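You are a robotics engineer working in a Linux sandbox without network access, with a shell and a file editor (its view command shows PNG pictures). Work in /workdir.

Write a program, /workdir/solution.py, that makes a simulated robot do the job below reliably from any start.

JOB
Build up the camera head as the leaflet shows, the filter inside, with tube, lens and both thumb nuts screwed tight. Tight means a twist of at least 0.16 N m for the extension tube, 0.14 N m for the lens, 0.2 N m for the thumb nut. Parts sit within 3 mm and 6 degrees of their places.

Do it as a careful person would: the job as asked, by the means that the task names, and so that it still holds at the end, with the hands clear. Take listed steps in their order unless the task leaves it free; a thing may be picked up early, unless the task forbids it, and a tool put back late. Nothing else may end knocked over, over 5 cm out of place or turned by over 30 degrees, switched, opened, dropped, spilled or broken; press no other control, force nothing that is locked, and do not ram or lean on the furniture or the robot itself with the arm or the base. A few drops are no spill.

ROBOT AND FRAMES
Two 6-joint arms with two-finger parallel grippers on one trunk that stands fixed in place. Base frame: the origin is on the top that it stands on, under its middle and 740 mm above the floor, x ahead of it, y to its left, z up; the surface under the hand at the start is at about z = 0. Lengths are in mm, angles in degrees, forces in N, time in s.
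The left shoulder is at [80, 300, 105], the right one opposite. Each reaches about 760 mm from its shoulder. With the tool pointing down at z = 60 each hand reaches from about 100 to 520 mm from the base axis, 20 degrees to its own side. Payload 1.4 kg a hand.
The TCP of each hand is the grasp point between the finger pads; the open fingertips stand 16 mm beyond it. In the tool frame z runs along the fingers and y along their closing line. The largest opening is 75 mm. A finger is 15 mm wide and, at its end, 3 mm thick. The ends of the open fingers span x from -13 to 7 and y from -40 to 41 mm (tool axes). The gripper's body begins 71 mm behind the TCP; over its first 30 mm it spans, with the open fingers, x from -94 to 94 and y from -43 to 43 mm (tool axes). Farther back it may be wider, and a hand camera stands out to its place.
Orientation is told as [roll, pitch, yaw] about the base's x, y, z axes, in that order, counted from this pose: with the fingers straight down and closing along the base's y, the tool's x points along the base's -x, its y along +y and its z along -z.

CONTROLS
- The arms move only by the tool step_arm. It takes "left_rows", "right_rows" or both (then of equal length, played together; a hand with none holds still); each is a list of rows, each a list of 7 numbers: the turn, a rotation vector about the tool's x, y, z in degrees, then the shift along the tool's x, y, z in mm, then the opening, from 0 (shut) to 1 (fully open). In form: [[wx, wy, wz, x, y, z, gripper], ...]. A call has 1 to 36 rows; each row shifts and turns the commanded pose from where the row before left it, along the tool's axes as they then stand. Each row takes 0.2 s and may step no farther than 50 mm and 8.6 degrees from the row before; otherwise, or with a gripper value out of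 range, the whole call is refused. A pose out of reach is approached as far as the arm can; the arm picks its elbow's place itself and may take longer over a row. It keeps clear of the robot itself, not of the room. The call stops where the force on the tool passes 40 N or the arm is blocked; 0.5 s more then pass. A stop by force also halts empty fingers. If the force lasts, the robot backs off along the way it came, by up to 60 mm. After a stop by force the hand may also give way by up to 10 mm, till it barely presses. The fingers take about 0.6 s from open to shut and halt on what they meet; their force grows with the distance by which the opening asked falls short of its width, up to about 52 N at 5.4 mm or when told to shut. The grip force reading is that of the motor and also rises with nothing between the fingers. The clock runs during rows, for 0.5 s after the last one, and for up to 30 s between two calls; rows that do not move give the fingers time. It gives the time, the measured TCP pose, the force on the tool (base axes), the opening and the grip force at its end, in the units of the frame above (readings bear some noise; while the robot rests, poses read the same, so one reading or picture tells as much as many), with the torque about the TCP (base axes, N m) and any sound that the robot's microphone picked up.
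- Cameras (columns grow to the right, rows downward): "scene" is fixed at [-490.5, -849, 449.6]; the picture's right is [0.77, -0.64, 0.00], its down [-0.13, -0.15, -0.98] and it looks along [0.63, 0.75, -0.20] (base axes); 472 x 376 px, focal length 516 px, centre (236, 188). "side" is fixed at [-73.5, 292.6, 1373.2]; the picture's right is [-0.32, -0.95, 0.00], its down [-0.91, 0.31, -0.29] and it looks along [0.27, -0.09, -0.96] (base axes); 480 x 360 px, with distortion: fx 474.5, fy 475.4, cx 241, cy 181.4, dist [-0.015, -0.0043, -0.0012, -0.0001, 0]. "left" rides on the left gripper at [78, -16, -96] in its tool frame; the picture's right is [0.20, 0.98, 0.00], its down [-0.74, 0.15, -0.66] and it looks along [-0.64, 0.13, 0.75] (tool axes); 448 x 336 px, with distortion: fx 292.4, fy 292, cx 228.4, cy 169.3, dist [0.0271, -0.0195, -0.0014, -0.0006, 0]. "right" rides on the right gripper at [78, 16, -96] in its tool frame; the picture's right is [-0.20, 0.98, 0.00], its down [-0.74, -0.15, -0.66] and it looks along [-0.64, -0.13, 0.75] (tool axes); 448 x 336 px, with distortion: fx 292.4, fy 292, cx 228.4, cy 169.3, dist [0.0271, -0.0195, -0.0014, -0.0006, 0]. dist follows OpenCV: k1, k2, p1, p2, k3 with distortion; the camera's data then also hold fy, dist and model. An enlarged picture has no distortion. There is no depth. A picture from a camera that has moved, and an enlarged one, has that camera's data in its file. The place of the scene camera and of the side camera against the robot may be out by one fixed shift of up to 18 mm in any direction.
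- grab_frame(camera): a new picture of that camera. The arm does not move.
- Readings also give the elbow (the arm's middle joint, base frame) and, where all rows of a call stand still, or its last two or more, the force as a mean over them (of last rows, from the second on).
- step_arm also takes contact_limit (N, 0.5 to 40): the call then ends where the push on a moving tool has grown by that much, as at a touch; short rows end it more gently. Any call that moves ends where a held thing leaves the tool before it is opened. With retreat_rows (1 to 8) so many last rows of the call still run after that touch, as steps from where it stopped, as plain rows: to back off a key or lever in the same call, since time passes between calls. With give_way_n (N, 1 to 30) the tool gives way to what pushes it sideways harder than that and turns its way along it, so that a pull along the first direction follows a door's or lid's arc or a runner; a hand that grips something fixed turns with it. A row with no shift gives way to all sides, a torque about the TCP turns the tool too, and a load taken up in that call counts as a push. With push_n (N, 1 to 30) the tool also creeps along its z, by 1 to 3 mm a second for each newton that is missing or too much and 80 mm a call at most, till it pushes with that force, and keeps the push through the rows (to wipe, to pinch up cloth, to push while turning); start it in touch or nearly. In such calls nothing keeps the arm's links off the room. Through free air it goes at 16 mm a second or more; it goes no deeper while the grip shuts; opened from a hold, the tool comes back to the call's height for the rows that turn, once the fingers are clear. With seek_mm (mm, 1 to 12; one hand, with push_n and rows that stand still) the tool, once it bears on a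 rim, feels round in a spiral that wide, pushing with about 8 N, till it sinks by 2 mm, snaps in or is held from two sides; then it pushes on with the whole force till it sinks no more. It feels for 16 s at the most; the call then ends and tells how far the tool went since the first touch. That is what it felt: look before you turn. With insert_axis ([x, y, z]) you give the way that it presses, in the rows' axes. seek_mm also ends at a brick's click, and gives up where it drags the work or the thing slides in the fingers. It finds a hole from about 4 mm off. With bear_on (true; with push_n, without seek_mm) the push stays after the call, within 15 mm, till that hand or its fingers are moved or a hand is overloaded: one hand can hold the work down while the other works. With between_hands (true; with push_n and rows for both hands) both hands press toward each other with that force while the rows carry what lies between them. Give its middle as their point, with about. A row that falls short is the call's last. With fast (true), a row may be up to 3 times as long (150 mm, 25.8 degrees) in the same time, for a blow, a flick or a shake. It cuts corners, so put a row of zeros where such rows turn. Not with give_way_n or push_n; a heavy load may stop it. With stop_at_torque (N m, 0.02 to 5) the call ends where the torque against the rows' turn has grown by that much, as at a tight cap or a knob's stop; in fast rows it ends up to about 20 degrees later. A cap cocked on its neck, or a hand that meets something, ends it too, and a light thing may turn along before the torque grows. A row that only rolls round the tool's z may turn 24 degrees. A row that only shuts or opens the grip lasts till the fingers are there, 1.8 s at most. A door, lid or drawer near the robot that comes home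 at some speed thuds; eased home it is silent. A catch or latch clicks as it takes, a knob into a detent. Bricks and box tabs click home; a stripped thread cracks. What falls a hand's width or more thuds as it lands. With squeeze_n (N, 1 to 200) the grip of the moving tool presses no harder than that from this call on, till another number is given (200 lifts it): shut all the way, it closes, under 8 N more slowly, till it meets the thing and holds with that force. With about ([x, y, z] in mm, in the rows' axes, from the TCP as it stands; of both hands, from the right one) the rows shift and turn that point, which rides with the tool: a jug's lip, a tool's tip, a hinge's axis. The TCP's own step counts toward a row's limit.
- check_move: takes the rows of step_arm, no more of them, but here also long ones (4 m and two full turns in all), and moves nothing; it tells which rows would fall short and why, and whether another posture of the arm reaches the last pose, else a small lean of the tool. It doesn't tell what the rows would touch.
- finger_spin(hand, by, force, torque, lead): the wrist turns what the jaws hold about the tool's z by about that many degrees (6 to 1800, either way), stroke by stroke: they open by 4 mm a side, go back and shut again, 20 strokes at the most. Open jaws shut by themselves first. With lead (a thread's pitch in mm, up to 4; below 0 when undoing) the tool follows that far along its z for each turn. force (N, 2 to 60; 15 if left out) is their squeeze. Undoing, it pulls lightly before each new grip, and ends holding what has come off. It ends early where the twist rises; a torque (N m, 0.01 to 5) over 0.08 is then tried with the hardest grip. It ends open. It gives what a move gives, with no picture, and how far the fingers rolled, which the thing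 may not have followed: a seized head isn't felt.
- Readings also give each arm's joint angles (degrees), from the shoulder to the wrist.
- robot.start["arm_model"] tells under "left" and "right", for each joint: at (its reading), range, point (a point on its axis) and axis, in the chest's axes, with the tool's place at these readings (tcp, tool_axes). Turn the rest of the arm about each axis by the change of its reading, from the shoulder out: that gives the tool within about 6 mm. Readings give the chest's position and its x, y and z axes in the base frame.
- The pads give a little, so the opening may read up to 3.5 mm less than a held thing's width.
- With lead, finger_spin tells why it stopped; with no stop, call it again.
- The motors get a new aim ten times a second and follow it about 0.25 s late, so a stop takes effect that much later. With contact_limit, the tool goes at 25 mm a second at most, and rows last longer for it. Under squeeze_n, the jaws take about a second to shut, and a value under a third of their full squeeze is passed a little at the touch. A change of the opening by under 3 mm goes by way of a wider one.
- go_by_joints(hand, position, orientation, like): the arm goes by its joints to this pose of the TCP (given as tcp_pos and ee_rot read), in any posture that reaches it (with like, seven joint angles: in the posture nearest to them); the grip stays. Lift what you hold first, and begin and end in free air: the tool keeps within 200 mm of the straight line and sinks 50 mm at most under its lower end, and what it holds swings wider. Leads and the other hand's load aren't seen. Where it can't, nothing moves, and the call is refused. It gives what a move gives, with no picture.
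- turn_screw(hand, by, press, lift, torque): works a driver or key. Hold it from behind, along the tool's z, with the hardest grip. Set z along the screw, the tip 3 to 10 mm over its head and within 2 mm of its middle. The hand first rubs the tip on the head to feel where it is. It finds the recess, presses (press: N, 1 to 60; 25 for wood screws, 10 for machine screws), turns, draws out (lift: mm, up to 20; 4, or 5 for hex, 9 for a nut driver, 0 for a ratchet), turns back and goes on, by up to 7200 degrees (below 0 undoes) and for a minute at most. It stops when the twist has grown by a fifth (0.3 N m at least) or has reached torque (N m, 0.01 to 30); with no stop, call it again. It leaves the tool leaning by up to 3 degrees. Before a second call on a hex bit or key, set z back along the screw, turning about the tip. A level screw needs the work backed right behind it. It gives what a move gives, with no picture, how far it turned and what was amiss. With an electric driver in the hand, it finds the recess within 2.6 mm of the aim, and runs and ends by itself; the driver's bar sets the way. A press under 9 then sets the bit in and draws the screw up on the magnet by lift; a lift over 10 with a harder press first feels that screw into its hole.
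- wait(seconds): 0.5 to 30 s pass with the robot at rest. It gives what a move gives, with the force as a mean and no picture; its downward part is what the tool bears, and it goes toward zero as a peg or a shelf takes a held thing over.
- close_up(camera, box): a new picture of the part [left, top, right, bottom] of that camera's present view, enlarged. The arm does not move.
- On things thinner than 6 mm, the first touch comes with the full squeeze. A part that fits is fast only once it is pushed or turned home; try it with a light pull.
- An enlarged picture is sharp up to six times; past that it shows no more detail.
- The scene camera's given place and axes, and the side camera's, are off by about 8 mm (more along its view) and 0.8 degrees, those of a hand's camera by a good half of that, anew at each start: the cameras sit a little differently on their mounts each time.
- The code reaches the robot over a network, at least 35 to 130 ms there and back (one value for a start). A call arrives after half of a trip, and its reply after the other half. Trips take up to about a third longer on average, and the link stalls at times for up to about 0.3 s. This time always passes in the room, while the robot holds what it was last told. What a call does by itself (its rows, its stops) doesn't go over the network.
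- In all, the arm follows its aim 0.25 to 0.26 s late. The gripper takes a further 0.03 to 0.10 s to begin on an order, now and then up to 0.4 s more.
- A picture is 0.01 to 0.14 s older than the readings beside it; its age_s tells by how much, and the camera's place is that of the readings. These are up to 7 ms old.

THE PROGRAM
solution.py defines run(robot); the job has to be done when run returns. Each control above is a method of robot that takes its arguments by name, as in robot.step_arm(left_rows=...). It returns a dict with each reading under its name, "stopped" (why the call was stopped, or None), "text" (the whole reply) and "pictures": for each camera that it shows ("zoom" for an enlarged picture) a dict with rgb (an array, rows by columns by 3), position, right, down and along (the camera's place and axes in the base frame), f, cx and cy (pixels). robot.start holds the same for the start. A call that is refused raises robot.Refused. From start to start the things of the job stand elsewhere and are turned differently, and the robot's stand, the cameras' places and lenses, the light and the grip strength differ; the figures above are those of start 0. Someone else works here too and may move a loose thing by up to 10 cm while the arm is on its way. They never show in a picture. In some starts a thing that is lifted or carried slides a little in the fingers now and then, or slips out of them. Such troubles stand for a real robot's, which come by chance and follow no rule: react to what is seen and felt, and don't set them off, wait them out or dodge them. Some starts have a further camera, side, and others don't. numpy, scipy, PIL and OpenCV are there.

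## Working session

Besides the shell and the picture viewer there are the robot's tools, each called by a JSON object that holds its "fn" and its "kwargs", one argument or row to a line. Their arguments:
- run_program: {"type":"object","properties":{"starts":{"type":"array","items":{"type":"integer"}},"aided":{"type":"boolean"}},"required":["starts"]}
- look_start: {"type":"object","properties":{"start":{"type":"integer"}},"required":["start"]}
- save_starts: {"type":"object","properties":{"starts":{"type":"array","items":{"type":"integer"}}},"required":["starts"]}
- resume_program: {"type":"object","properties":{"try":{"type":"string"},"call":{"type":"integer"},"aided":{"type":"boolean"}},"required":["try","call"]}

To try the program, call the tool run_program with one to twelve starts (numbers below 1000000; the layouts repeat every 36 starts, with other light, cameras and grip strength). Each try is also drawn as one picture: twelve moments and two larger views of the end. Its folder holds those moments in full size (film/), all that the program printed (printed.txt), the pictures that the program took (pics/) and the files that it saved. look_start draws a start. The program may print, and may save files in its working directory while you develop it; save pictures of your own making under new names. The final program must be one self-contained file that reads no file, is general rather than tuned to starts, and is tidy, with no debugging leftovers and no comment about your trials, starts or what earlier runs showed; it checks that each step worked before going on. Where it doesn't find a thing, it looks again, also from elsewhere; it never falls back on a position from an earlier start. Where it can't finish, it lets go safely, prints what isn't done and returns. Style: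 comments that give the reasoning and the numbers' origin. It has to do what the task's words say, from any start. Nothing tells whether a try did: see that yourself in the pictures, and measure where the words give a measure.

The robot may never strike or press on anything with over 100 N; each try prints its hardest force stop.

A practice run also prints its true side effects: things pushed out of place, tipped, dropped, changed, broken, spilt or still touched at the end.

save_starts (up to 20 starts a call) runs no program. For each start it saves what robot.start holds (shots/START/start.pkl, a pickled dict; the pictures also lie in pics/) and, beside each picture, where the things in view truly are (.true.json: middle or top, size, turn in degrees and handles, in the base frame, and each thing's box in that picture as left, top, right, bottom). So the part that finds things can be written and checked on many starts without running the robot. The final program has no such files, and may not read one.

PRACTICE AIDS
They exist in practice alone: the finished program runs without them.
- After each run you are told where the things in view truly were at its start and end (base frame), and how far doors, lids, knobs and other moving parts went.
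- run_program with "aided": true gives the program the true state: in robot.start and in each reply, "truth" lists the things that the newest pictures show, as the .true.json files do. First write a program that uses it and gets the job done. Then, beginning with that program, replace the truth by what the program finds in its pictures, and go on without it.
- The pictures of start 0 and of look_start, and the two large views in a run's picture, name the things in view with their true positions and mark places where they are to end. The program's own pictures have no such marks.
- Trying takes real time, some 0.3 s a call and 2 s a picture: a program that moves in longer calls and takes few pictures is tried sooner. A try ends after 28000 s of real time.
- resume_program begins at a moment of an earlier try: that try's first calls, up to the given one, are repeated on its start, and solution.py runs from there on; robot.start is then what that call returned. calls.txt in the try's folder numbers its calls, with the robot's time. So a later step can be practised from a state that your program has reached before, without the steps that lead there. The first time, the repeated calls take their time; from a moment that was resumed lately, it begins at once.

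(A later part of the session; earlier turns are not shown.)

```bash
cd /workdir; cat src/a_kin.py src/b_edges.py src/c_shapes.py
```

```text
import cv2
import numpy as np
from scipy.spatial.transform import Rotation

# ----------------------------------------------------------------------------
# Frames and kinematics. Poses are 4 x 4 matrices; mm and degrees throughout.
# ----------------------------------------------------------------------------
UP = np.array([0.0, 0.0, 1.0])
TOOL_DOWN = np.diag([-1.0, 1.0, -1.0])
MIRROR = {"left": -1.0, "right": 1.0}
# Link sizes as robot.start["arm_model"] gives them. The fixed third joint of
# the readings is left out, so a posture has six angles.
FOOT = {"left": np.array([60.0, 300.0, 105.0]), "right": np.array([60.0, -300.0, 105.0])}
SHOULDER, UPPER_ARM, FOREARM, FOREARM_KINK, WRIST = 20.0, 264.0, 252.24, 13.76, 74.0
TCP_FROM_WRIST = np.array([44.0, 0.0, 166.3])
Q_MIN = np.array([-148.0, -88.0, 2.0, -88.0, 2.0, -118.0])
Q_MAX = np.array([173.0, 118.0, 175.0, 88.0, 178.0, 118.0])


def unit(v):
    v = np.asarray(v, float)
    return v / np.maximum(np.linalg.norm(v, axis=-1, keepdims=True), 1e-12)


def turn(rotvec):
    return cv2.Rodrigues(np.radians(np.asarray(rotvec, float)))[0]


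def turn_of(R):
    return Rotation.from_matrix(R[:3, :3]).as_rotvec(degrees=True)


def turn_onto(a, b):
    """The least turn that takes direction a to direction b."""
    axis = np.cross(a, b)
    return turn(unit(axis) * np.degrees(np.arctan2(np.linalg.norm(axis), np.dot(a, b))))


def angle_between(a, b):
    return np.degrees(np.arctan2(np.linalg.norm(np.cross(a, b)), np.dot(a, b)))


def heading(v):
    return np.degrees(np.arctan2(v[1], v[0]))


def wrap(angle, period=360.0):
    return (angle + period / 2) % period - period / 2


def frame(R=None, p=(0, 0, 0)):
    R = np.eye(3) if R is None else R[..., :3, :3]
    T = np.zeros(np.broadcast_shapes(R.shape[:-2], np.shape(p)[:-1]) + (4, 4))
    T[..., :3, :3], T[..., :3, 3], T[..., 3, 3] = R, p, 1
    return T


def inv(T):
    return np.linalg.inv(T)


def apply(T, points):
    """Points carried by one pose, or by each of a stack of poses."""
    points = np.asarray(points, float)
    if points.ndim == 1:
        return T[..., :3, :3] @ points + T[..., :3, 3]
    return points @ np.swapaxes(T[..., :3, :3], -1, -2) + T[..., None, :3, 3]


def shifted(T, by):
    return frame(T, T[..., :3, 3] + by)


def turned_about(T, R, point):
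    return frame(R, point - R @ point) @ T


def blend(A, B, s):
    return frame(A[:3, :3] @ turn(s * turn_of(inv(A) @ B)), (1 - s) * A[:3, 3] + s * B[:3, 3])


def about(axis, angles):
    """Turns about coordinate axis 0, 1 or 2, for one angle or an array of them."""
    a = np.radians(angles)
    i, j = (axis + 1) % 3, (axis + 2) % 3
    R = np.zeros(np.shape(a) + (3, 3))
    R[..., axis, axis] = 1
    R[..., i, i] = R[..., j, j] = np.cos(a)
    R[..., j, i], R[..., i, j] = np.sin(a), -np.sin(a)
    return R


def chain(hand, q):
    """The tool's pose and the places of shoulder, elbow and both wrist joints, for one posture or many."""
    m = MIRROR[hand]
    swing, lift, elbow, pitch, nod, roll = np.moveaxis(np.asarray(q, float), -1, 0)
    R = about(2, m * swing)
    places = [FOOT[hand] + SHOULDER * R[..., 0]]
    for length, slope in ((UPPER_ARM, lift), (FOREARM, lift + elbow - FOREARM_KINK), (WRIST, lift + elbow + pitch)):
        places.append(places[-1] + length * (R @ about(1, slope))[..., 2])
    R = R @ about(1, lift + elbow + pitch - 180) @ about(0, -m * (nod - 90)) @ about(2, -m * roll) @ TOOL_DOWN
    return frame(R, places[-1] + R @ TCP_FROM_WRIST), np.stack(places, axis=-2)


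def forward(hand, q):
    return chain(hand, q)[0]


def postures(hand, T):
    """Elbow-up joint angles for one pose or a stack of them; NaN out of reach."""
    m = MIRROR[hand]
    R = T[..., :3, :3]
    w = T[..., :3, 3] - R @ TCP_FROM_WRIST - FOOT[hand]
    swing = np.arctan2(w[..., 1], w[..., 0])
    c, s = np.cos(swing)[..., None], np.sin(swing)[..., None]
    ahead = c * R[..., 0, :] + s * R[..., 1, :]
    aside = c * R[..., 1, :] - s * R[..., 0, :]
    pitch = np.arctan2(-ahead[..., 2], -R[..., 2, 2]) + np.pi
    nod = np.arcsin(np.clip(aside[..., 2], -1, 1))
    roll = np.arctan2(-aside[..., 0], aside[..., 1])
    r = np.hypot(w[..., 0], w[..., 1]) - SHOULDER - WRIST * np.sin(pitch)
    z = w[..., 2] - WRIST * np.cos(pitch)
    with np.errstate(invalid="ignore"):
        bend = np.arccos((r * r + z * z - UPPER_ARM ** 2 - FOREARM ** 2) / (2 * UPPER_ARM * FOREARM))
    lift = np.arctan2(r, z) - np.arctan2(FOREARM * np.sin(bend), UPPER_ARM + FOREARM * np.cos(bend))
    elbow = bend + np.radians(FOREARM_KINK)
    q = [m * swing, lift, elbow, pitch - lift - elbow, np.pi / 2 - m * nod, -m * roll]
    return np.degrees(np.stack(q, axis=-1))
from a_kin import *  #DEV
from functools import cached_property
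from itertools import product
from scipy.spatial import ConvexHull


# ----------------------------------------------------------------------------
# Measuring poses in pictures: the edges of a known shape are projected and
# drawn onto the edges that the picture shows.
# ----------------------------------------------------------------------------
EDGE_BINS = 12
FAINT_EDGE, CLEAR_EDGE = 2.5, 9.0   # grey levels a pixel; grain stays under the first


class Picture:
    """An undistorted picture. Points are given in the camera's frame."""

    def __init__(self, data):
        self.rgb = np.ascontiguousarray(data["rgb"], dtype=np.uint8)
        self.f = float(data["f"])
        self.centre = np.array([data["cx"], data["cy"]]) - 0.5
        self.size = np.array(self.rgb.shape[1::-1])

    def project(self, points):
        return points[..., :2] / np.maximum(points[..., 2:], 1.0) * self.f + self.centre

    def ray(self, pixels):
        xy = (np.asarray(pixels, float) - self.centre) / self.f
        return unit(np.concatenate([xy, np.ones(xy.shape[:-1] + (1,))], axis=-1))

    def contains(self, pixels, border=3):
        return ((pixels >= border) & (pixels <= self.size - 1 - border)).all(axis=-1)

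    @cached_property
    def smooth(self):
        return cv2.GaussianBlur(self.rgb.astype(np.float32), (0, 0), 0.8)

    @cached_property
    def edge_distances(self):
        """For each direction, how far every pixel is from an edge that runs that way."""
        gx = cv2.Sobel(self.smooth, cv2.CV_32F, 1, 0)
        gy = cv2.Sobel(self.smooth, cv2.CV_32F, 0, 1)
        edges = cv2.Canny(gx.astype(np.int16), gy.astype(np.int16), 16, 32, L2gradient=True) > 0
        way = np.arctan2(2 * (gx * gy).sum(2), (gx * gx - gy * gy).sum(2)) * EDGE_BINS / (2 * np.pi)
        return np.array([cv2.distanceTransform((~(edges & (abs(wrap(way - k, EDGE_BINS)) < 1.1))).astype(np.uint8),
                                               cv2.DIST_L2, 3).clip(0, 99) for k in range(EDGE_BINS)])

    def colours(self, pixels):
        grid = pixels.reshape(len(pixels), -1, 2).astype(np.float32)
        found = cv2.remap(self.smooth, grid, None, cv2.INTER_LINEAR, borderMode=cv2.BORDER_REPLICATE)
        return found.reshape(pixels.shape[:-1] + (3,))

    def nearest_edges(self, pixels, normals, reach):
        """Along each normal: the offset of the likeliest edge, and how clear it is (0 to 1)."""
        steps = np.arange(-np.ceil(2 * reach) - 2, np.ceil(2 * reach) + 2.1)
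        line = pixels[:, None] + steps[:, None] * normals[:, None]
        along = 1.5 * (normals[:, ::-1] * [1, -1])[:, None]
        before, here, after = self.colours(line - along), self.colours(line), self.colours(line + along)
        mean = (before + here + after) / 3
        slope = np.linalg.norm(mean[:, 2:] - mean[:, :-2], axis=2) / 2
        crossing = np.linalg.norm(after - before, axis=2)[:, 2:-2] / 3
        a, b, c = slope[:, :-2], slope[:, 1:-1], slope[:, 2:]
        peak = (b >= a) & (b > c) & (b > FAINT_EDGE) & (crossing < 0.5 * b + 1)
        offset = steps[2:-2] + 0.5 * (a - c) / np.minimum(a - 2 * b + c, -1e-6) * peak
        best = np.argmax(peak * np.sqrt(np.minimum(b, 40)) * np.exp(-0.5 * (offset / reach) ** 2), axis=1)
        pick = np.arange(len(pixels)), best
        return offset[pick], peak[pick] * np.minimum(b[pick] / CLEAR_EDGE, 1)


class Shape:
    """A rigid thing with z up.

    Its body is made of rounds (x, y, bore radius, radius, z0, z1), blocks (x0, y0,
    z0, x1, y1, z1) and hulls (corner points). The edges that pictures show of it are
    circles (x, y, radius, z), sides of cylinders (x, y, radius, z0, z1) and lines.
    """

    def __init__(self, rounds=(), blocks=(), hulls=(), circles=(), sides=(), lines=()):
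        self.rounds, self.blocks = list(rounds), list(blocks)
        self.hulls = [ConvexHull(corners).equations for corners in hulls]
        self.circles, self.sides, self.lines = list(circles), list(sides), list(lines)
        rim = about(2, np.arange(0, 360, 22.5))[:, :, 0]
        self.pieces = [np.vstack([(x, y, z) + r * rim for z in (z0, z1)]) for x, y, _, r, z0, z1 in rounds]
        self.pieces += [list(product(*zip(b[:3], b[3:]))) for b in blocks] + list(hulls)
        self.corners = np.vstack(self.pieces)
        self.middle = (self.corners.min(0) + self.corners.max(0)) / 2
        self.reach = np.linalg.norm(self.corners - self.middle, axis=1).max()

    @cached_property
    def skin(self):
        """Points a few mm apart on the body's surface."""
        low, high = self.corners.min(0), self.corners.max(0)
        grid = np.array(list(product(*(np.linspace(a, b, int((b - a) / 7) + 2) for a, b in zip(low, high)))))
        return np.vstack([self.corners, grid[abs(self.distance(grid) + 1.5) < 2]])

    def edges(self, eye, step):
        """Points about step apart on the edges in sight from eye, with their directions."""
        points, ways = [], []
        for x, y, r, z in self.circles:
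            a = np.linspace(0, 2 * np.pi, max(10, int(2 * np.pi * r / step)), endpoint=False)
            points.append(np.c_[x + r * np.cos(a), y + r * np.sin(a), z + 0 * a])
            ways.append(np.c_[-np.sin(a), np.cos(a), 0 * a])
        lines = list(self.lines)
        for x, y, r, z0, z1 in self.sides:
            away = np.hypot(eye[0] - x, eye[1] - y)
            for sign in (-1, 1) if away > 1.05 * r else ():
                a = np.arctan2(eye[1] - y, eye[0] - x) + sign * np.arccos(r / away)
                lines.append([(x + r * np.cos(a), y + r * np.sin(a), z) for z in (z0, z1)])
        for a, b in np.array(lines, float):
            n = max(2, int(np.linalg.norm(np.cross(b - a, unit(eye - a))) / step))
            points.append(a + (np.arange(n)[:, None] + 0.5) / n * (b - a))
            ways.append(np.tile(unit(b - a), (n, 1)))
        points, ways = np.vstack(points), np.vstack(ways)
        seen = ~self.hides(points, eye)
        return points[seen], ways[seen]

    def hides(self, points, eye, grow=-0.25):
        """Whether the body, grown by that many mm, lies between each point and the eye."""
        d = eye - points
        d = np.where(abs(d) < 1e-9, 1e-9, d)
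        hidden = np.zeros(len(points), bool)
        if not (np.linalg.norm(np.cross(self.middle - points, unit(d)), axis=1) < self.reach + 2 * abs(grow)).any():
            return hidden
        flat = (d[:, :2] ** 2).sum(1)
        for x, y, bore, r, z0, z1 in self.rounds:
            t0, t1 = (z0 - grow - points[:, 2]) / d[:, 2], (z1 + grow - points[:, 2]) / d[:, 2]
            t0, t1 = np.maximum(np.minimum(t0, t1), 0), np.minimum(np.maximum(t0, t1), 1)
            p = points[:, :2] - (x, y)
            closest = np.clip(-(p * d[:, :2]).sum(1) / flat, t0, t1)
            r0, r1, least = (np.hypot(*(p + t[:, None] * d[:, :2]).T) for t in (t0, t1, closest))
            hidden |= (t1 > t0) & (least < r + grow) & (np.maximum(r0, r1) > bore - grow)
        for block in np.array(self.blocks, float):
            t0, t1 = (block[:3] - grow - points) / d, (block[3:] + grow - points) / d
            hidden |= np.maximum(np.minimum(t0, t1).max(1), 0) < np.minimum(np.maximum(t0, t1).min(1), 1)
        for faces in self.hulls:
            height, rate = points @ faces[:, :3].T + faces[:, 3] - grow, d @ faces[:, :3].T
            t = -height / np.where(abs(rate) < 1e-9, 1e-9, rate)
            hidden |= np.where(rate < 0, t, 0).max(1) < np.where(rate >= 0, t, 1).min(1)
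        return hidden

    def distance(self, points):
        """How far points are from the body; bores count as filled."""
        x, y, z = np.moveaxis(points, -1, 0)
        gaps = [(np.hypot(x - cx, y - cy) - r, np.maximum(z0 - z, z - z1)) for cx, cy, _, r, z0, z1 in self.rounds]
        gaps += [(np.maximum(b[0] - x, x - b[3]), np.maximum(b[1] - y, y - b[4]), np.maximum(b[2] - z, z - b[5]))
                 for b in self.blocks]
        found = [np.linalg.norm(np.maximum(g, 0), axis=0) + np.minimum(np.max(g, axis=0), 0) for g in gaps]
        return np.min(found + [(points @ faces[:, :3].T + faces[:, 3]).max(-1) for faces in self.hulls], axis=0)


def outline(shape, pose, picture, hidden=None, spacing=5.0):
    """The visible edge points of a shape at pose: in the camera's frame, as pixels, and their normals."""
    points, ways = shape.edges(inv(pose)[:3, 3], spacing * np.linalg.norm(pose[:3, 3]) / picture.f)
    points, ways = apply(pose, points), ways @ pose[:3, :3].T
    pixels = picture.project(points)
    keep = picture.contains(pixels) & (points[:, 2] > 20)
    if hidden is not None:
        keep &= ~hidden(points)
    along = unit(picture.project(points + 0.01 * ways) - pixels)
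    return points[keep], pixels[keep], (along[:, ::-1] * [1, -1])[keep]


def nudged(pose, step):
    """pose turned about its own origin by step[:3] and shifted by step[3:], both in the outer axes."""
    return frame(turn(step[:3]) @ pose[:3, :3], pose[:3, 3] + step[3:])


def difference(pose, other):
    return np.r_[turn_of(pose[:3, :3] @ other[:3, :3].T), pose[:3, 3] - other[:3, 3]]


class Fit:
    """A measured pose in a camera's frame, its information matrix, and the share of edges that matched."""

    def __init__(self, pose, information, score, count):
        self.pose, self.information, self.score, self.count = pose, information, score, count
        self.merit = (score - 0.45) * count   # how many edge points it explains beyond chance


def refine(shape, picture, pose, hidden=None, prior=None, reaches=(5, 4, 3, 2, 1.5, 1.2, 1.2)):
    """Gauss-Newton on the edge offsets. prior is (pose, information) of what was known before."""
    expected, belief = prior or (pose, np.zeros((6, 6)))
    damping = np.diag([0.02] * 3 + [0.005] * 3)
    for reach in reaches:
        points, pixels, normals = outline(shape, pose, picture, hidden)
        if len(points) < 12:
            return Fit(pose, np.zeros((6, 6)), 0.0, len(points))
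        offset, clear = picture.nearest_edges(pixels, normals, reach)
        pull = np.c_[normals, -(normals * points[:, :2]).sum(1) / points[:, 2]] * picture.f / points[:, 2:]
        J = np.c_[np.radians(np.cross(points - pose[:3, 3], pull)), pull]
        step, strayed = np.zeros(6), difference(pose, expected)
        for _ in range(4):
            weight = clear / (1 + ((offset - J @ step) / (0.8 * reach)) ** 2) ** 2
            information = J.T @ (J * weight[:, None]) / reach ** 2
            step = np.linalg.solve(information + belief + damping, J.T @ (weight * offset) / reach ** 2 - belief @ strayed)
        pose = nudged(pose, step)
    score = np.mean(np.sqrt(clear) * np.exp(-0.5 * ((offset - J @ step) / 1.3) ** 2))
    return Fit(pose, information, score, len(points))


def search(shape, picture, guesses, reach, hidden=None, prior=None, tries=4, slack=3.0):
    """Slides each guess up to reach pixels over the picture and refines the best matches."""
    near = np.exp(-0.5 * (picture.edge_distances[:, ::2, ::2] / slack) ** 2)
    near -= 0.7 * np.array([cv2.blur(layer, (21, 21)) for layer in near])   # print and clutter match anything
    n = int(reach / 2) + 1
    near = np.pad(near, ((0, 0), (n, n + 1), (n, n + 1)))
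    found = []
    for pose in guesses:
        points, pixels, normals = outline(shape, pose, picture, hidden, spacing=7.0)
        if len(points) < 10:
            continue
        bins = np.round(np.arctan2(normals[:, 1], normals[:, 0]) * EDGE_BINS / np.pi).astype(int) % EDGE_BINS
        votes = np.zeros((2 * n + 1, 2 * n + 1), np.float32)
        for k, (u, v) in zip(bins, np.round(pixels / 2).astype(int)):
            votes += near[k, v:v + 2 * n + 1, u:u + 2 * n + 1]
        middle = pixels.mean(0)
        for _ in range(2):
            _, best, _, at = cv2.minMaxLoc(votes)
            swing = turn_onto(picture.ray(middle), picture.ray(middle + 2 * (np.array(at) - n)))
            found.append((best / len(points), frame(swing) @ pose))
            cv2.circle(votes, at, 4, -1e3, -1)
    found.sort(key=lambda item: -item[0])
    fits = [refine(shape, picture, pose, hidden, prior) for _, pose in found[:tries]]
    best = max(fits, key=lambda fit: fit.score, default=Fit(guesses[0], np.zeros((6, 6)), 0.0, 0))
    while 0.25 < best.score < 0.85:   # it may have caught on some of its edges only: reach farther
        fit = max((refine(shape, picture, best.pose, hidden, prior, (far, far, 0.7 * far, 4, 3, 2, 1.5, 1.2, 1.2))
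                   for far in (6, 13)), key=lambda fit: fit.score)
        if fit.score < best.score + 0.01:
            break
        best = fit
    return best
from b_edges import *  #DEV
from functools import lru_cache


# ----------------------------------------------------------------------------
# Shapes. All sizes were measured in enlarged pictures of the hand cameras.
# ----------------------------------------------------------------------------
def rectangle(x0, y0, x1, y1, *heights):
    corners = [(x0, y0), (x1, y0), (x1, y1), (x0, y1)]
    return [[(*corners[i - 1], z), (*corners[i], z)] for z in heights for i in range(4)]


def centred(*rows):
    return [(0, 0, *row) for row in rows]


def at_studs(*rows):
    return [(side * STUD_X, 0, *row) for side in (-1, 1) for row in rows]


STUD_X, STUD_TOP, PLATE_TOP, MOUNT_TOP = 56.0, 131.2, 51.0, 61.7
BASE = Shape(rounds=at_studs((0, 2.95, PLATE_TOP, 130.2))
             + centred((12.7, 17.7, PLATE_TOP, 60.8), (13.7, 17.7, 60.8, MOUNT_TOP), (0, 41.9, 0, 5)),
             blocks=[(-67.8, -21.75, 46.8, 67.8, 21.75, PLATE_TOP), (-22, -17, 5, 22, 17, 46.8)],
             circles=at_studs((1.9, STUD_TOP), (2.95, 118.6))
             + centred((17.7, MOUNT_TOP), (12.7, 60.8), (17.7, PLATE_TOP), (41.9, 5)),
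             sides=at_studs((2.95, 53, 128.9)), lines=rectangle(-67.8, -21.75, 67.8, 21.75, PLATE_TOP, 46.8))
FILTER = Shape(rounds=centred((10.2, 12.2, 4.5, 9), (0, 12.2, 0.4, 4.5)),
               circles=centred((12.25, 8.95), (10.15, 9.05), (12.27, 0.55)), sides=centred((12.25, 1, 8.4)))
TUBE = Shape(rounds=centred((13.7, 22.1, 16, 17), (12.7, 22.1, 6, 16), (18, 22.1, 0, 6)),
             circles=centred((22.15, 17), (12.7, 16), (12.75, 5.8), (22.28, 0), (18.2, 0)), sides=centred((22.45, 0.5, 16.5)))
LENS = Shape(rounds=centred((0, 12.4, 0, 4.7), (0, 15.8, 4.7, 31.5), (12.4, 15.8, 31.5, 35.4), (15.5, 16.1, 35.4, 37.4)),
             circles=centred((16.1, 37.4), (12.4, 35.4), (12.4, 31.5), (16.25, 19.9), (16.25, 18.25), (15.8, 4.7), (12.4, 0)),
             sides=centred((16.65, 8.8, 16.7), (16.65, 21.5, 30.1), (16.45, 32.2, 36.9)))
SPACER = Shape(rounds=centred((3.4, 7.45, 0.5, 55.3), (4.4, 7.45, 0, 55.8)),
               circles=centred((7.46, 55.8), (7.46, 0), (3.4, 55.3), (3.4, 0.5)), sides=centred((7.46, 0.5, 55.3)))
NUT = Shape(rounds=centred((3.55, 12.55, 4.7, 14.65), (3.55, 6.9, 0, 4.7)),
            circles=centred((12.55, 14.65), (3.55, 14.65), (12.65, 4.7), (6.9, 0), (3.55, 0)),
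            sides=centred((12.85, 5.2, 14.2), (6.9, 0.5, 4.7)))
LIGHT = Shape(rounds=centred((17, 28.8, 0, 15.6)),
              blocks=[(26, -10.9, 0, 67, 10.9, 9.8), (-67, -10.9, 0, -26, 10.9, 9.8)],
              circles=centred((27.45, 16.6), (18.4, 16.6), (28.85, 0)) + at_studs((3.45, 9.8)), sides=centred((28.85, 1, 14)),
              lines=[line for s in (-1, 1) for z in (0, 9.8) for line in rectangle(27 * s, -10.9, 67 * s, 10.9, z)[1:]])
# The board's two pegs are given for either way round, as its outline does not tell which.
BOARD = Shape(rounds=[(s * x, -30 * s, 0, 3.5, 6, 22) for x in (0, 50) for s in (-1, 1)],
              blocks=[(-85, -60, 0, 85, 60, 6)], lines=rectangle(-85, -60, 85, 60, 6))
REST = Shape(blocks=[(-48, -22, 0, -36, 22, 12), (36, -22, 0, 48, 22, 12), (-36, -6, 0, 36, 6, 6)],
             lines=rectangle(-48, -22, -36, 22, 0, 12) + rectangle(36, -22, 48, 22, 0, 12) + rectangle(-38, -6, 38, 6, 4))
LEAFLET = Shape(hulls=[[(x, y, z) for x in (-210, 210) for y, z in ((-97, 0), (97, 0), (50, 265), (42, 265))]],
                lines=[[(-210, -97, 0), (210, -97, 0)]] + [[(x, -97, 0), (x, 42, 265)] for x in (-210, 210)])
# The robot's pole and the feet of its arms, with the berth that the robot itself keeps from them.
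POLE = Shape(rounds=centred((0, 60, 0, 70)),
             hulls=[[(x + back, y, z) for x in (-45, 45) for y in (-45, 45) for back, z in ((-10, 0), (-220, 700))]])
ARM_FOOT = Shape(rounds=centred((0, 80, 0, 160)), blocks=[(-45, -105, 0, 45, 105, 42)])
ARM_LINK = Shape(rounds=centred((0, 50, -40, 300)))

# Cuts through a finger: z, front x, back x, thickness, and how far the inner
# face stands back from the jaw's gap at the front and at the back.
FINGER_CUTS = np.array([(15.8, 6.1, -5.7, 2.9, -0.1, -0.1), (-9.9, 6.4, -28.0, 7.1, 0.45, 0.6),
                        (-26.1, 7.75, -42.4, 12.1, 1.2, 1.7), (-50.0, 8.0, -84.0, 22.0, 2.4, 2.4),
                        (-71.0, 9.0, -96.0, 28.0, 2.4, 2.4)])
FINGER_END = 16.0
WIDEST = 75.0


@lru_cache(maxsize=None)
def gripper_shape(gap):
    """The gripper as cameras see it, in the tool's frame."""
    hulls, lines = [], []
    for side in (-1, 1):
        cuts = [[(x, side * (gap / 2 + y), z) for x, y in ((front, a), (front, thick), (back, b), (back, 0.6 * thick))]
                for z, front, back, thick, a, b in FINGER_CUTS]
        hulls += [a + b for a, b in zip(cuts, cuts[1:])]
        lines += [(cuts[k][i], cuts[k + 1][i]) for k in range(3) for i in range(3) if (k, i) != (2, 2)]
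        lines += [(cuts[0][0], cuts[0][1]), (cuts[0][0], cuts[0][2])]
    return Shape(hulls=hulls, lines=lines, rounds=[(-44, 0, 0, 38, -245, -90)],
                 blocks=[(-94, -43, -92, 14, 43, -62)])


@lru_cache(maxsize=None)
def gripper_balls(hand, gap):
    """The gripper as balls (x, y, z, radius) in the tool's frame, for keeping clear of things."""
    balls = []
    for z in np.r_[FINGER_END, 12:-72:-5]:
        front, back, thick = (np.interp(-z, -FINGER_CUTS[:, 0], FINGER_CUTS[:, i]) for i in (1, 2, 3))
        r = thick / 2
        cut = [(x, r, r) for x in np.linspace(front - r, back + r, int((front - back) / max(4, r)) + 1)]
        cut += [(x, y, 1) for x in (front - 1, back + 1) for y in (1, thick - 1) if thick > 5]   # its corners
        balls += [(x, side * (gap / 2 + y), min(z, FINGER_END - r), r) for x, y, r in cut for side in (-1, 1)]
    balls += [(x, y, -81, 10) for x in range(-84, 7, 15) for y in range(-33, 34, 11)]
    balls += [(-44, 0, z, 40) for z in (-115, -145, -175, -205)]
    camera = np.array([82, 17 * MIRROR[hand], -100])
    balls += [(*camera, 22)] + [(*(camera + s * ((-15, 0, -125) - camera)), 9) for s in np.linspace(0.2, 0.9, 7)]
    return np.array(balls)
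```

```bash
cd /workdir; cat src/d_belief.py src/e_hand.py
```

```text
from c_shapes import *  #DEV


# ----------------------------------------------------------------------------
# Calibration. The fingers lie some degrees and millimetres from where the motors
# read them, so one Kalman filter learns both arms from the camera base, which is
# bolted down, and from the fingers in each hand's own camera.
# ----------------------------------------------------------------------------
def camera_mount(hand):
    """A hand camera's nominal pose in its tool's frame, from the robot's description."""
    m = MIRROR[hand]
    right, along = unit([-0.2031 * m, 0.9792, 0]), unit([-0.6428, -0.1333 * m, 0.7544])
    return frame(np.c_[right, np.cross(along, right), along], (78, 16 * m, -96))


def outreach(q):
    """How far the wrist is out from the arm's foot."""
    lift, elbow = np.radians(q[..., 1]), np.radians(q[..., 2] - FOREARM_KINK)
    return SHOULDER + UPPER_ARM * np.sin(lift) + FOREARM * np.sin(lift + elbow)


def droop(q):
    """Degrees by which gravity bends shoulder and wrist beyond their readings, as fitted to pictures of the base."""
    slope, nod, none = np.radians(q[..., 1:4].sum(axis=-1)), np.radians(q[..., 4]), 0 * q[..., 0]
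    return np.stack([none, outreach(q) / 630, none, 0.8 * np.sin(slope), -0.55 * np.cos(nod) * np.cos(slope), none], axis=-1)


class Belief:
    # Standard deviations before any look; poses are three turns, then three shifts.
    # "play" is the part of a joint's error that changes whenever it moves.
    ARM_DOUBT = {"root": [0.3, 0.3, 0.05, 1.5, 2, 1.2], "zero": [2, 0.7, 0.8, 3.5, 2.5, 3],
                 "mount": [0.4, 0.4, 0.4, 5, 5, 5], "play": [0.06, 0.06, 0.06, 0.12, 0.12, 0.12]}

    def __init__(self):
        doubts = {(hand, name): sd for hand in MIRROR for name, sd in self.ARM_DOUBT.items()}
        doubts.update(base=[1] * 6, held=[1] * 6)
        self.slots = {key: np.arange(6 * i, 6 * i + 6) for i, key in enumerate(doubts)}
        self.covariance = np.diag(np.ravel(list(doubts.values())) ** 2.0)
        self.x = np.zeros(len(self.covariance))
        self.nominal = {(hand, "mount"): camera_mount(hand) for hand in MIRROR}
        # Against the bench, both arms stand tipped back by nearly a degree.
        self.nominal.update({(hand, "root"): frame(about(1, -0.9), FOOT[hand] - 0.5 * UP) for hand in MIRROR})

    def __getitem__(self, key):
        return self.x[self.slots[key]]

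    def pose(self, key):
        return nudged(self.nominal[key], self[key])

    def restart(self, key, pose, doubt):
        slot = self.slots[key]
        self.nominal[key], self.x[slot] = pose, 0
        self.covariance[slot] = self.covariance[:, slot] = 0
        self.covariance[slot, slot] = np.square(doubt)

    def moved(self, hand, travel):
        slot, kept = self.slots[hand, "play"], np.exp(-abs(travel) / 0.7)
        self.x[slot] *= kept
        self.covariance[slot] *= kept[:, None]
        self.covariance[:, slot] *= kept
        self.covariance[slot, slot] += (1 - kept ** 2) * np.square(self.ARM_DOUBT["play"])

    def root(self, hand):
        return self.pose((hand, "root")) @ frame(p=-FOOT[hand])

    def tool(self, hand, q):
        """Where the tool truly is when the motors read q."""
        return self.root(hand) @ forward(hand, q + droop(q) + self[hand, "zero"] + self[hand, "play"])

    def postures(self, hand, T):
        """What the motors read when the tool truly is at T."""
        q = postures(hand, inv(self.root(hand)) @ T) - self[hand, "zero"] - self[hand, "play"]
        return q - droop(q - droop(q))

    def camera(self, hand, q):
        return self.tool(hand, q) @ self.pose((hand, "mount"))

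    def slopes(self, predict):
        """The pose that predict() gives, and how it changes with each number of the state."""
        x, pose, columns = self.x, predict(), []
        for step in 0.01 * np.eye(len(x)):
            self.x = x + step
            columns.append(difference(predict(), pose) / 0.01)
        self.x = x
        return pose, np.array(columns).T

    def learn(self, predict, fit):
        """Takes in a measured pose that predict() should give. One that is far off is refused."""
        sight, distance = unit(fit.pose[:3, 3]), np.linalg.norm(fit.pose[:3, 3])
        # A large correction is trusted less, as the filter takes it for linear.
        slack = 1 + np.linalg.norm(difference(fit.pose, predict())[3:]) / 2.5
        noise = inv(fit.information + 1e-4 * np.eye(6)) + np.diag([0.06 ** 2] * 3 + [0.1 ** 2] * 3) * slack ** 2
        noise[3:, 3:] += np.outer(sight, sight) * (0.003 * distance) ** 2   # blur makes things look a little larger or smaller
        before = self.x
        for _ in range(3):
            pose, H = self.slopes(predict)
            surprise = difference(fit.pose, pose) + H @ (self.x - before)
            weight = inv(H @ self.covariance @ H.T + noise)
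            gain = self.covariance @ H.T @ weight
            last, self.x = self.x, before + gain @ surprise
            if abs(self.x - last).max() < 1:
                break
        self.last_surprise = surprise @ weight @ surprise  #DEV
        if surprise @ weight @ surprise > 60:
            self.x = before
            return False
        self.covariance -= gain @ H @ self.covariance
        self.covariance = (self.covariance + self.covariance.T) / 2
        return True
from d_belief import *  #DEV


# ----------------------------------------------------------------------------
# Moving an arm.
# ----------------------------------------------------------------------------
# Friction leaves each joint this many degrees short of its aim; the shoulder's grows with its load.
DEAD_BAND = np.array([0.3, 0.1, 0.55, 0.5, 0.45, 0.46])
DEAD_BAND_PER_MM = np.array([0.0, 0.0019, 0.0, 0.0, 0.0, 0.0])
LASH = np.array([0.1, 0.0, 0.0, 0.0, 0.0, 0.06])   # the joints that bear no weight trail their motors
# Every move of a joint ends a little at random, so small ones are left to as few as can do them:
# the shoulder for the height, and the two that tip the wrist, whose levers are short.
FINE = np.eye(6)[[1, 3, 4]]
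PERCH = np.array([0.0, -35.0, 86.0, 84.0, 85.0, 95.0])   # drawn in and high up, the camera looking down
BRISK, CARRYING, GENTLE = 170.0, 110.0, 25.0             # mm/s
ROW_TIME = 0.2
FIRM = 25.0    # N of squeeze to carry a part
BERTH = 55.0   # the robot refuses to bring one arm much nearer than this to the other


class Trouble(Exception):
    """A step did not go as planned."""


class Thing:
    def __init__(self, shape, pose, kind=None):
        self.shape, self.pose, self.kind = shape, pose, kind
        self.on_base = None   # its pose in the camera base's frame, once it is built in

    @property
    def middle(self):
        return apply(self.pose, self.shape.middle)

    def distance(self, points):
        return self.shape.distance(apply(inv(self.pose), points))


class Cell:
    """The robot and what is known of the things round it."""

    def __init__(self, robot):
        self.robot, self.belief = robot, Belief()
        self.things = [Thing(POLE, frame())] + [Thing(ARM_FOOT, frame(p=p * (1, 1, 0))) for p in FOOT.values()]
        # Till the bench is mapped, the hands stay above anything that may stand on it.
        self.unmapped = [Thing(Shape(blocks=[(120, -900, 0, 900, 900, 110), (400, -900, 0, 900, 900, 250)]), frame())]
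        self.base = None
        self.last = robot.start  #DEV
        self.hands = [Hand(self, name) for name in MIRROR]
        self.hands[0].other, self.hands[1].other = self.hands[::-1]

    def call(self, control, **arguments):
        try:
            reply = getattr(self.robot, control)(**arguments)
        except self.robot.Refused as refusal:
            raise Trouble(f"{control} was refused: {refusal}") from refusal
        for hand in self.hands:
            hand.read(reply)
        self.last = reply if "clock" in reply and control != "close_up" else self.last  #DEV
        self.refresh()
        return reply

    def park(self):
        for hand in sorted(self.hands, key=lambda hand: -hand.pose[2, 3]):
            hand.park()

    def refresh(self):
        """Brings the poses of the base, of what is built on it and of what is held up to date."""
        if self.base:
            self.base.pose = self.belief.pose("base")
        for thing in self.things:
            if thing.on_base is not None:
                thing.pose = self.base.pose @ thing.on_base
        for hand in self.hands:
            if hand.load:
                hand.load.pose = hand.pose @ self.belief.pose("held")


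class Hand:
    def __init__(self, cell, name):
        self.cell, self.belief, self.name = cell, cell.belief, name
        self.q, self.other = PERCH, None
        self.load = self.origin = None   # what it holds; to which pose, how far and from what height that was lifted
        self.shunned = []                # poses of the tool at which the present step has gone wrong
        self.read(cell.robot.start)
        self.aim, self.opening, self.squeeze = forward(name, self.q), WIDEST, FIRM
        self.trim = np.zeros((2, 6))   # what this arm's joints add to the dead band, backward and forward

    def read(self, reply):
        if self.name + "_tcp_pos" not in reply:
            return
        R = Rotation.from_euler("xyz", reply[self.name + "_ee_rot"], degrees=True).as_matrix() @ TOOL_DOWN
        q = postures(self.name, frame(R, reply[self.name + "_tcp_pos"]))
        q = np.clip(self.q, q - LASH, q + LASH)
        self.belief.moved(self.name, np.maximum(abs(q - self.q) - 0.04, 0))
        self.q, self.gap = q, min(round(4 * reply[self.name + "_finger_gap"]) / 4, WIDEST)

    @property
    def pose(self):
        return self.belief.tool(self.name, self.q)

    def postures(self, T):
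        return self.belief.postures(self.name, T)

    def margin(self, q):
        """Degrees left to the nearest joint stop, as read or truly; below zero where a pose is out of reach."""
        true = q + self.belief[self.name, "zero"]
        return np.nan_to_num(np.minimum(np.minimum(q, true) - Q_MIN, Q_MAX - np.maximum(q, true)), nan=-90.0).min(axis=-1)

    def check_reach(self, path):
        if self.margin(np.array(path)).min() < -5:
            raise Trouble(f"a pose is out of the {self.name} arm's reach")

    def bodies(self):
        """Upper arm, forearm and gripper, as things in the other hand's way or view."""
        places = chain(self.name, self.q)[1]
        links = [Thing(ARM_LINK, frame(turn_onto(UP, b - a), a)) for a, b in zip(places[:2], places[1:3])]
        return links + [Thing(gripper_shape(self.gap), self.pose)]

    def clearance(self, q, gap=None, ignore=(), bench=True):
        """For each posture, the least distance of arm and load from anything else."""
        q = np.asarray(q)
        tools, places = self.belief.tool(self.name, q), chain(self.name, q)[1]
        balls = gripper_balls(self.name, round(self.gap if gap is None else gap))
        s = np.linspace(0, 1, 6)[:, None]
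        points = [apply(tools, balls[:, :3]), places[:, 1:2] * (1 - s) + places[:, 2:3] * s]
        radii = [balls[:, 3], np.full(len(s), 50)]
        if self.load and self.load not in ignore:
            points.append(apply(tools @ self.belief.pose("held"), self.load.shape.skin))
            radii.append(np.zeros(len(self.load.shape.skin)))
        points, radii = np.concatenate(points, axis=1), np.concatenate(radii)
        least = np.minimum((points[..., 2] - radii).min(axis=1), 60) if bench else np.full(len(q), 60.0)
        for thing, berth in [(t, 0) for t in self.cell.things + self.cell.unmapped] + [(t, BERTH) for t in self.other.bodies()]:
            if thing is self.load or thing in ignore:
                continue
            corners = apply(thing.pose, thing.shape.corners)
            outside = np.maximum(corners.min(0) - points, points - corners.max(0)).max(axis=-1) - radii - berth
            rows, columns = np.nonzero(outside < least[:, None])
            if len(rows):
                np.minimum.at(least, rows, thing.distance(points[rows, columns]) - radii[columns] - berth)
        return least

    def synchronise(self, aim=None):
        """Rows are steps, so the robot's aim can drift from the one reckoned here. This sets it outright."""
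        self.aim = forward(self.name, np.clip(self.q, Q_MIN + 0.5, Q_MAX - 0.5)) if aim is None else aim
        angles = Rotation.from_matrix(self.aim[:3, :3] @ TOOL_DOWN).as_euler("xyz", degrees=True)
        self.cell.call("go_by_joints", hand=self.name, position=self.aim[:3, 3].tolist(), orientation=angles.tolist(),
                       like=np.insert(self.q, 2, 0).tolist())

    def send(self, aims, **stop):
        """Plays these poses. Any stop but one that is asked for is trouble."""
        steps = []
        for before, aim in zip([self.aim, *aims], aims):
            step = difference(aim, before)
            count = int(max(np.linalg.norm(step[:3]) / 8.5, np.linalg.norm(step[3:]) / 49)) + 1   # a row's limits
            steps += [blend(before, aim, (k + 1) / count) for k in range(count)]
        aims = steps
        for first in range(0, len(aims), 36):
            rows = []
            for aim in aims[first:first + 36]:
                step = inv(self.aim) @ aim
                rows.append([*turn_of(step).round(1), *step[:3, 3].round(1), self.opening / WIDEST])
                self.aim = self.aim @ frame(turn(rows[-1][:3]), rows[-1][3:6])
            reply = self.cell.call("step_arm", **{self.name + "_rows": rows}, squeeze_n=self.squeeze, **stop)
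            if stop and "torque" in (reply["stopped"] or ""):
                self.aim = forward(self.name, self.q)
                break
            if reply["stopped"]:
                self.synchronise()
                raise Trouble(f"the {self.name} arm stopped: {reply['stopped']}")
            if "out of reach" in reply["text"]:
                self.synchronise()
                raise Trouble(f"the {self.name} arm fell short of a pose")
        return reply

    def play(self, path, learning=0.0, jaws_first=False, **stop):
        """One row for each posture, aimed ahead by what friction will take. A miss corrects that by a share."""
        self.check_reach(path)
        lean, aims, joints = 0, [self.aim] * jaws_first, np.arange(6)
        for before, q in zip([self.q, *path], path):
            lean = np.clip(lean + (q - before) / 0.05, -1, 1)
            band = DEAD_BAND + DEAD_BAND_PER_MM * outreach(q) + self.trim[1 * (lean > 0), joints]
            aims.append(forward(self.name, np.clip(q + lean * band, Q_MIN, Q_MAX)))
        reply = self.send(aims + aims[-1:], **stop)
        self.trim[1 * (lean > 0), joints] += learning * np.clip(lean * (path[-1] - self.q), -0.5, 0.5)
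        self.trim = self.trim.clip(-0.3, 0.45)
        return reply

    def spread(self, waypoints):
        """Postures at short steps through the waypoints, and the way gone at each; a degree counts as 5 mm."""
        path = np.vstack([waypoints[0]] + [np.linspace(a, b, int(abs(b - a).max() / 1.5) + 2)[1:]
                                           for a, b in zip(waypoints, waypoints[1:])])
        tools = forward(self.name, path)
        steps = inv(tools[:-1]) @ tools[1:]
        lengths = np.maximum(np.linalg.norm(steps[:, :3, 3], axis=1),
                             5 * np.degrees(Rotation.from_matrix(steps[:, :3, :3]).magnitude()))
        return path, np.r_[0, np.cumsum(np.maximum(lengths, 3 * abs(np.diff(path, axis=0)).max(axis=1)) + 1e-6)]

    def glide(self, waypoints, speed):
        """Through these postures, easing in and out."""
        self.check_reach(waypoints)
        path, gone = self.spread([self.q, *waypoints])
        rows = np.arange(int(gone[-1] / (speed * ROW_TIME)) + 3)
        times = np.cumsum(np.minimum(np.minimum(rows, rows[::-1]) + 1, 3))
        return self.play(np.array([np.interp(times / times[-1] * gone[-1], gone, joint) for joint in path.T]).T, 0.15)

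    def line(self, T, speed):
        here = self.pose
        return self.glide(self.postures(np.array([blend(here, T, s) for s in np.linspace(0.1, 1, 10)])), speed)

    def travel(self, goal):
        """To a posture by the joints, with the arm raised or drawn in as far as it takes to clear everything."""
        def lifted(q):
            raised = [q - (0, by, 0, 0, 0, 0) for by in (0, 6, 13, 22, 35, 50) if q[1] - by > -45 or not by]
            plumb = [self.postures(shifted(self.belief.tool(self.name, q), z * UP)) for z in (40, 90)]
            plumb = [p for p in plumb if self.margin(p) > 0]
            return [[p] for p in raised + plumb] + [[p, np.r_[q[0], PERCH[1:3], q[3:]]] for p in raised[::3] + plumb[-1:]]

        self.check_reach([goal])
        wanted = min(20, *self.clearance([self.q, goal])) - 1
        routes = [out + back[::-1] + [goal] for out in lifted(self.q) for back in lifted(goal)]
        best, best_room = None, min(wanted, 2)
        for route in sorted(routes, key=lambda route: abs(np.diff([self.q, *route], axis=0))[:, :3].sum()):
            room = self.clearance(self.spread([self.q, *route])[0]).min()
            if room > best_room:
                best, best_room = route, room
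            if room > wanted:
                break
        if best is None:
            raise Trouble(f"the {self.name} arm has no free way")
        self.glide(best, CARRYING if self.load else BRISK)

    def park(self):
        if abs(self.q - PERCH).max() > 3:
            self.travel(PERCH)
            self.synchronise(self.aim)

    def levers(self, point):
        """How far a point of the tool goes for a degree of each of the fine joints."""
        return (apply(self.belief.tool(self.name, self.q + 0.1 * FINE), point) - apply(self.pose, point)) / 0.1

    def inch(self, point, shift, least=0.25, learning=0.5):
        """Shifts a point of the tool by a few mm."""
        levers = self.levers(point)
        angles = np.linalg.solve(levers @ levers.T + 0.2 * np.eye(3), levers @ shift)
        step = (angles * (abs(angles) * np.linalg.norm(levers, axis=1) > least)) @ FINE
        self.play(self.q + np.linspace(0, step, int(np.linalg.norm(shift) / 2) + 2)[1:], learning)

    def settle(self, T, point, sideways, upright=1.0, tries=8):
        """Corrects till that point of the tool is within so many mm of where it would be with the tool at T."""
        for _ in range(tries):
            miss = apply(T, point) - apply(self.pose, point)
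            askew = np.linalg.norm(difference(T, self.pose)[:3])
            note('      settle', miss, askew)  #DEV
            if np.hypot(*miss[:2]) < sideways and abs(miss[2]) < upright and askew < 1.2:
                return True
            if np.hypot(*miss[:2]) < 2.0 and askew < 0.8:
                self.inch(point, miss * (1, 1, abs(miss[2]) > 0.6 * upright), 0.6 * sideways)
            else:
                self.glide([self.postures(T)], 2 * GENTLE)
        return False

    def set_jaws(self, opening, squeeze=FIRM):
        self.opening, self.squeeze = float(min(opening, WIDEST)), squeeze
        self.send([self.aim] * 2)
```

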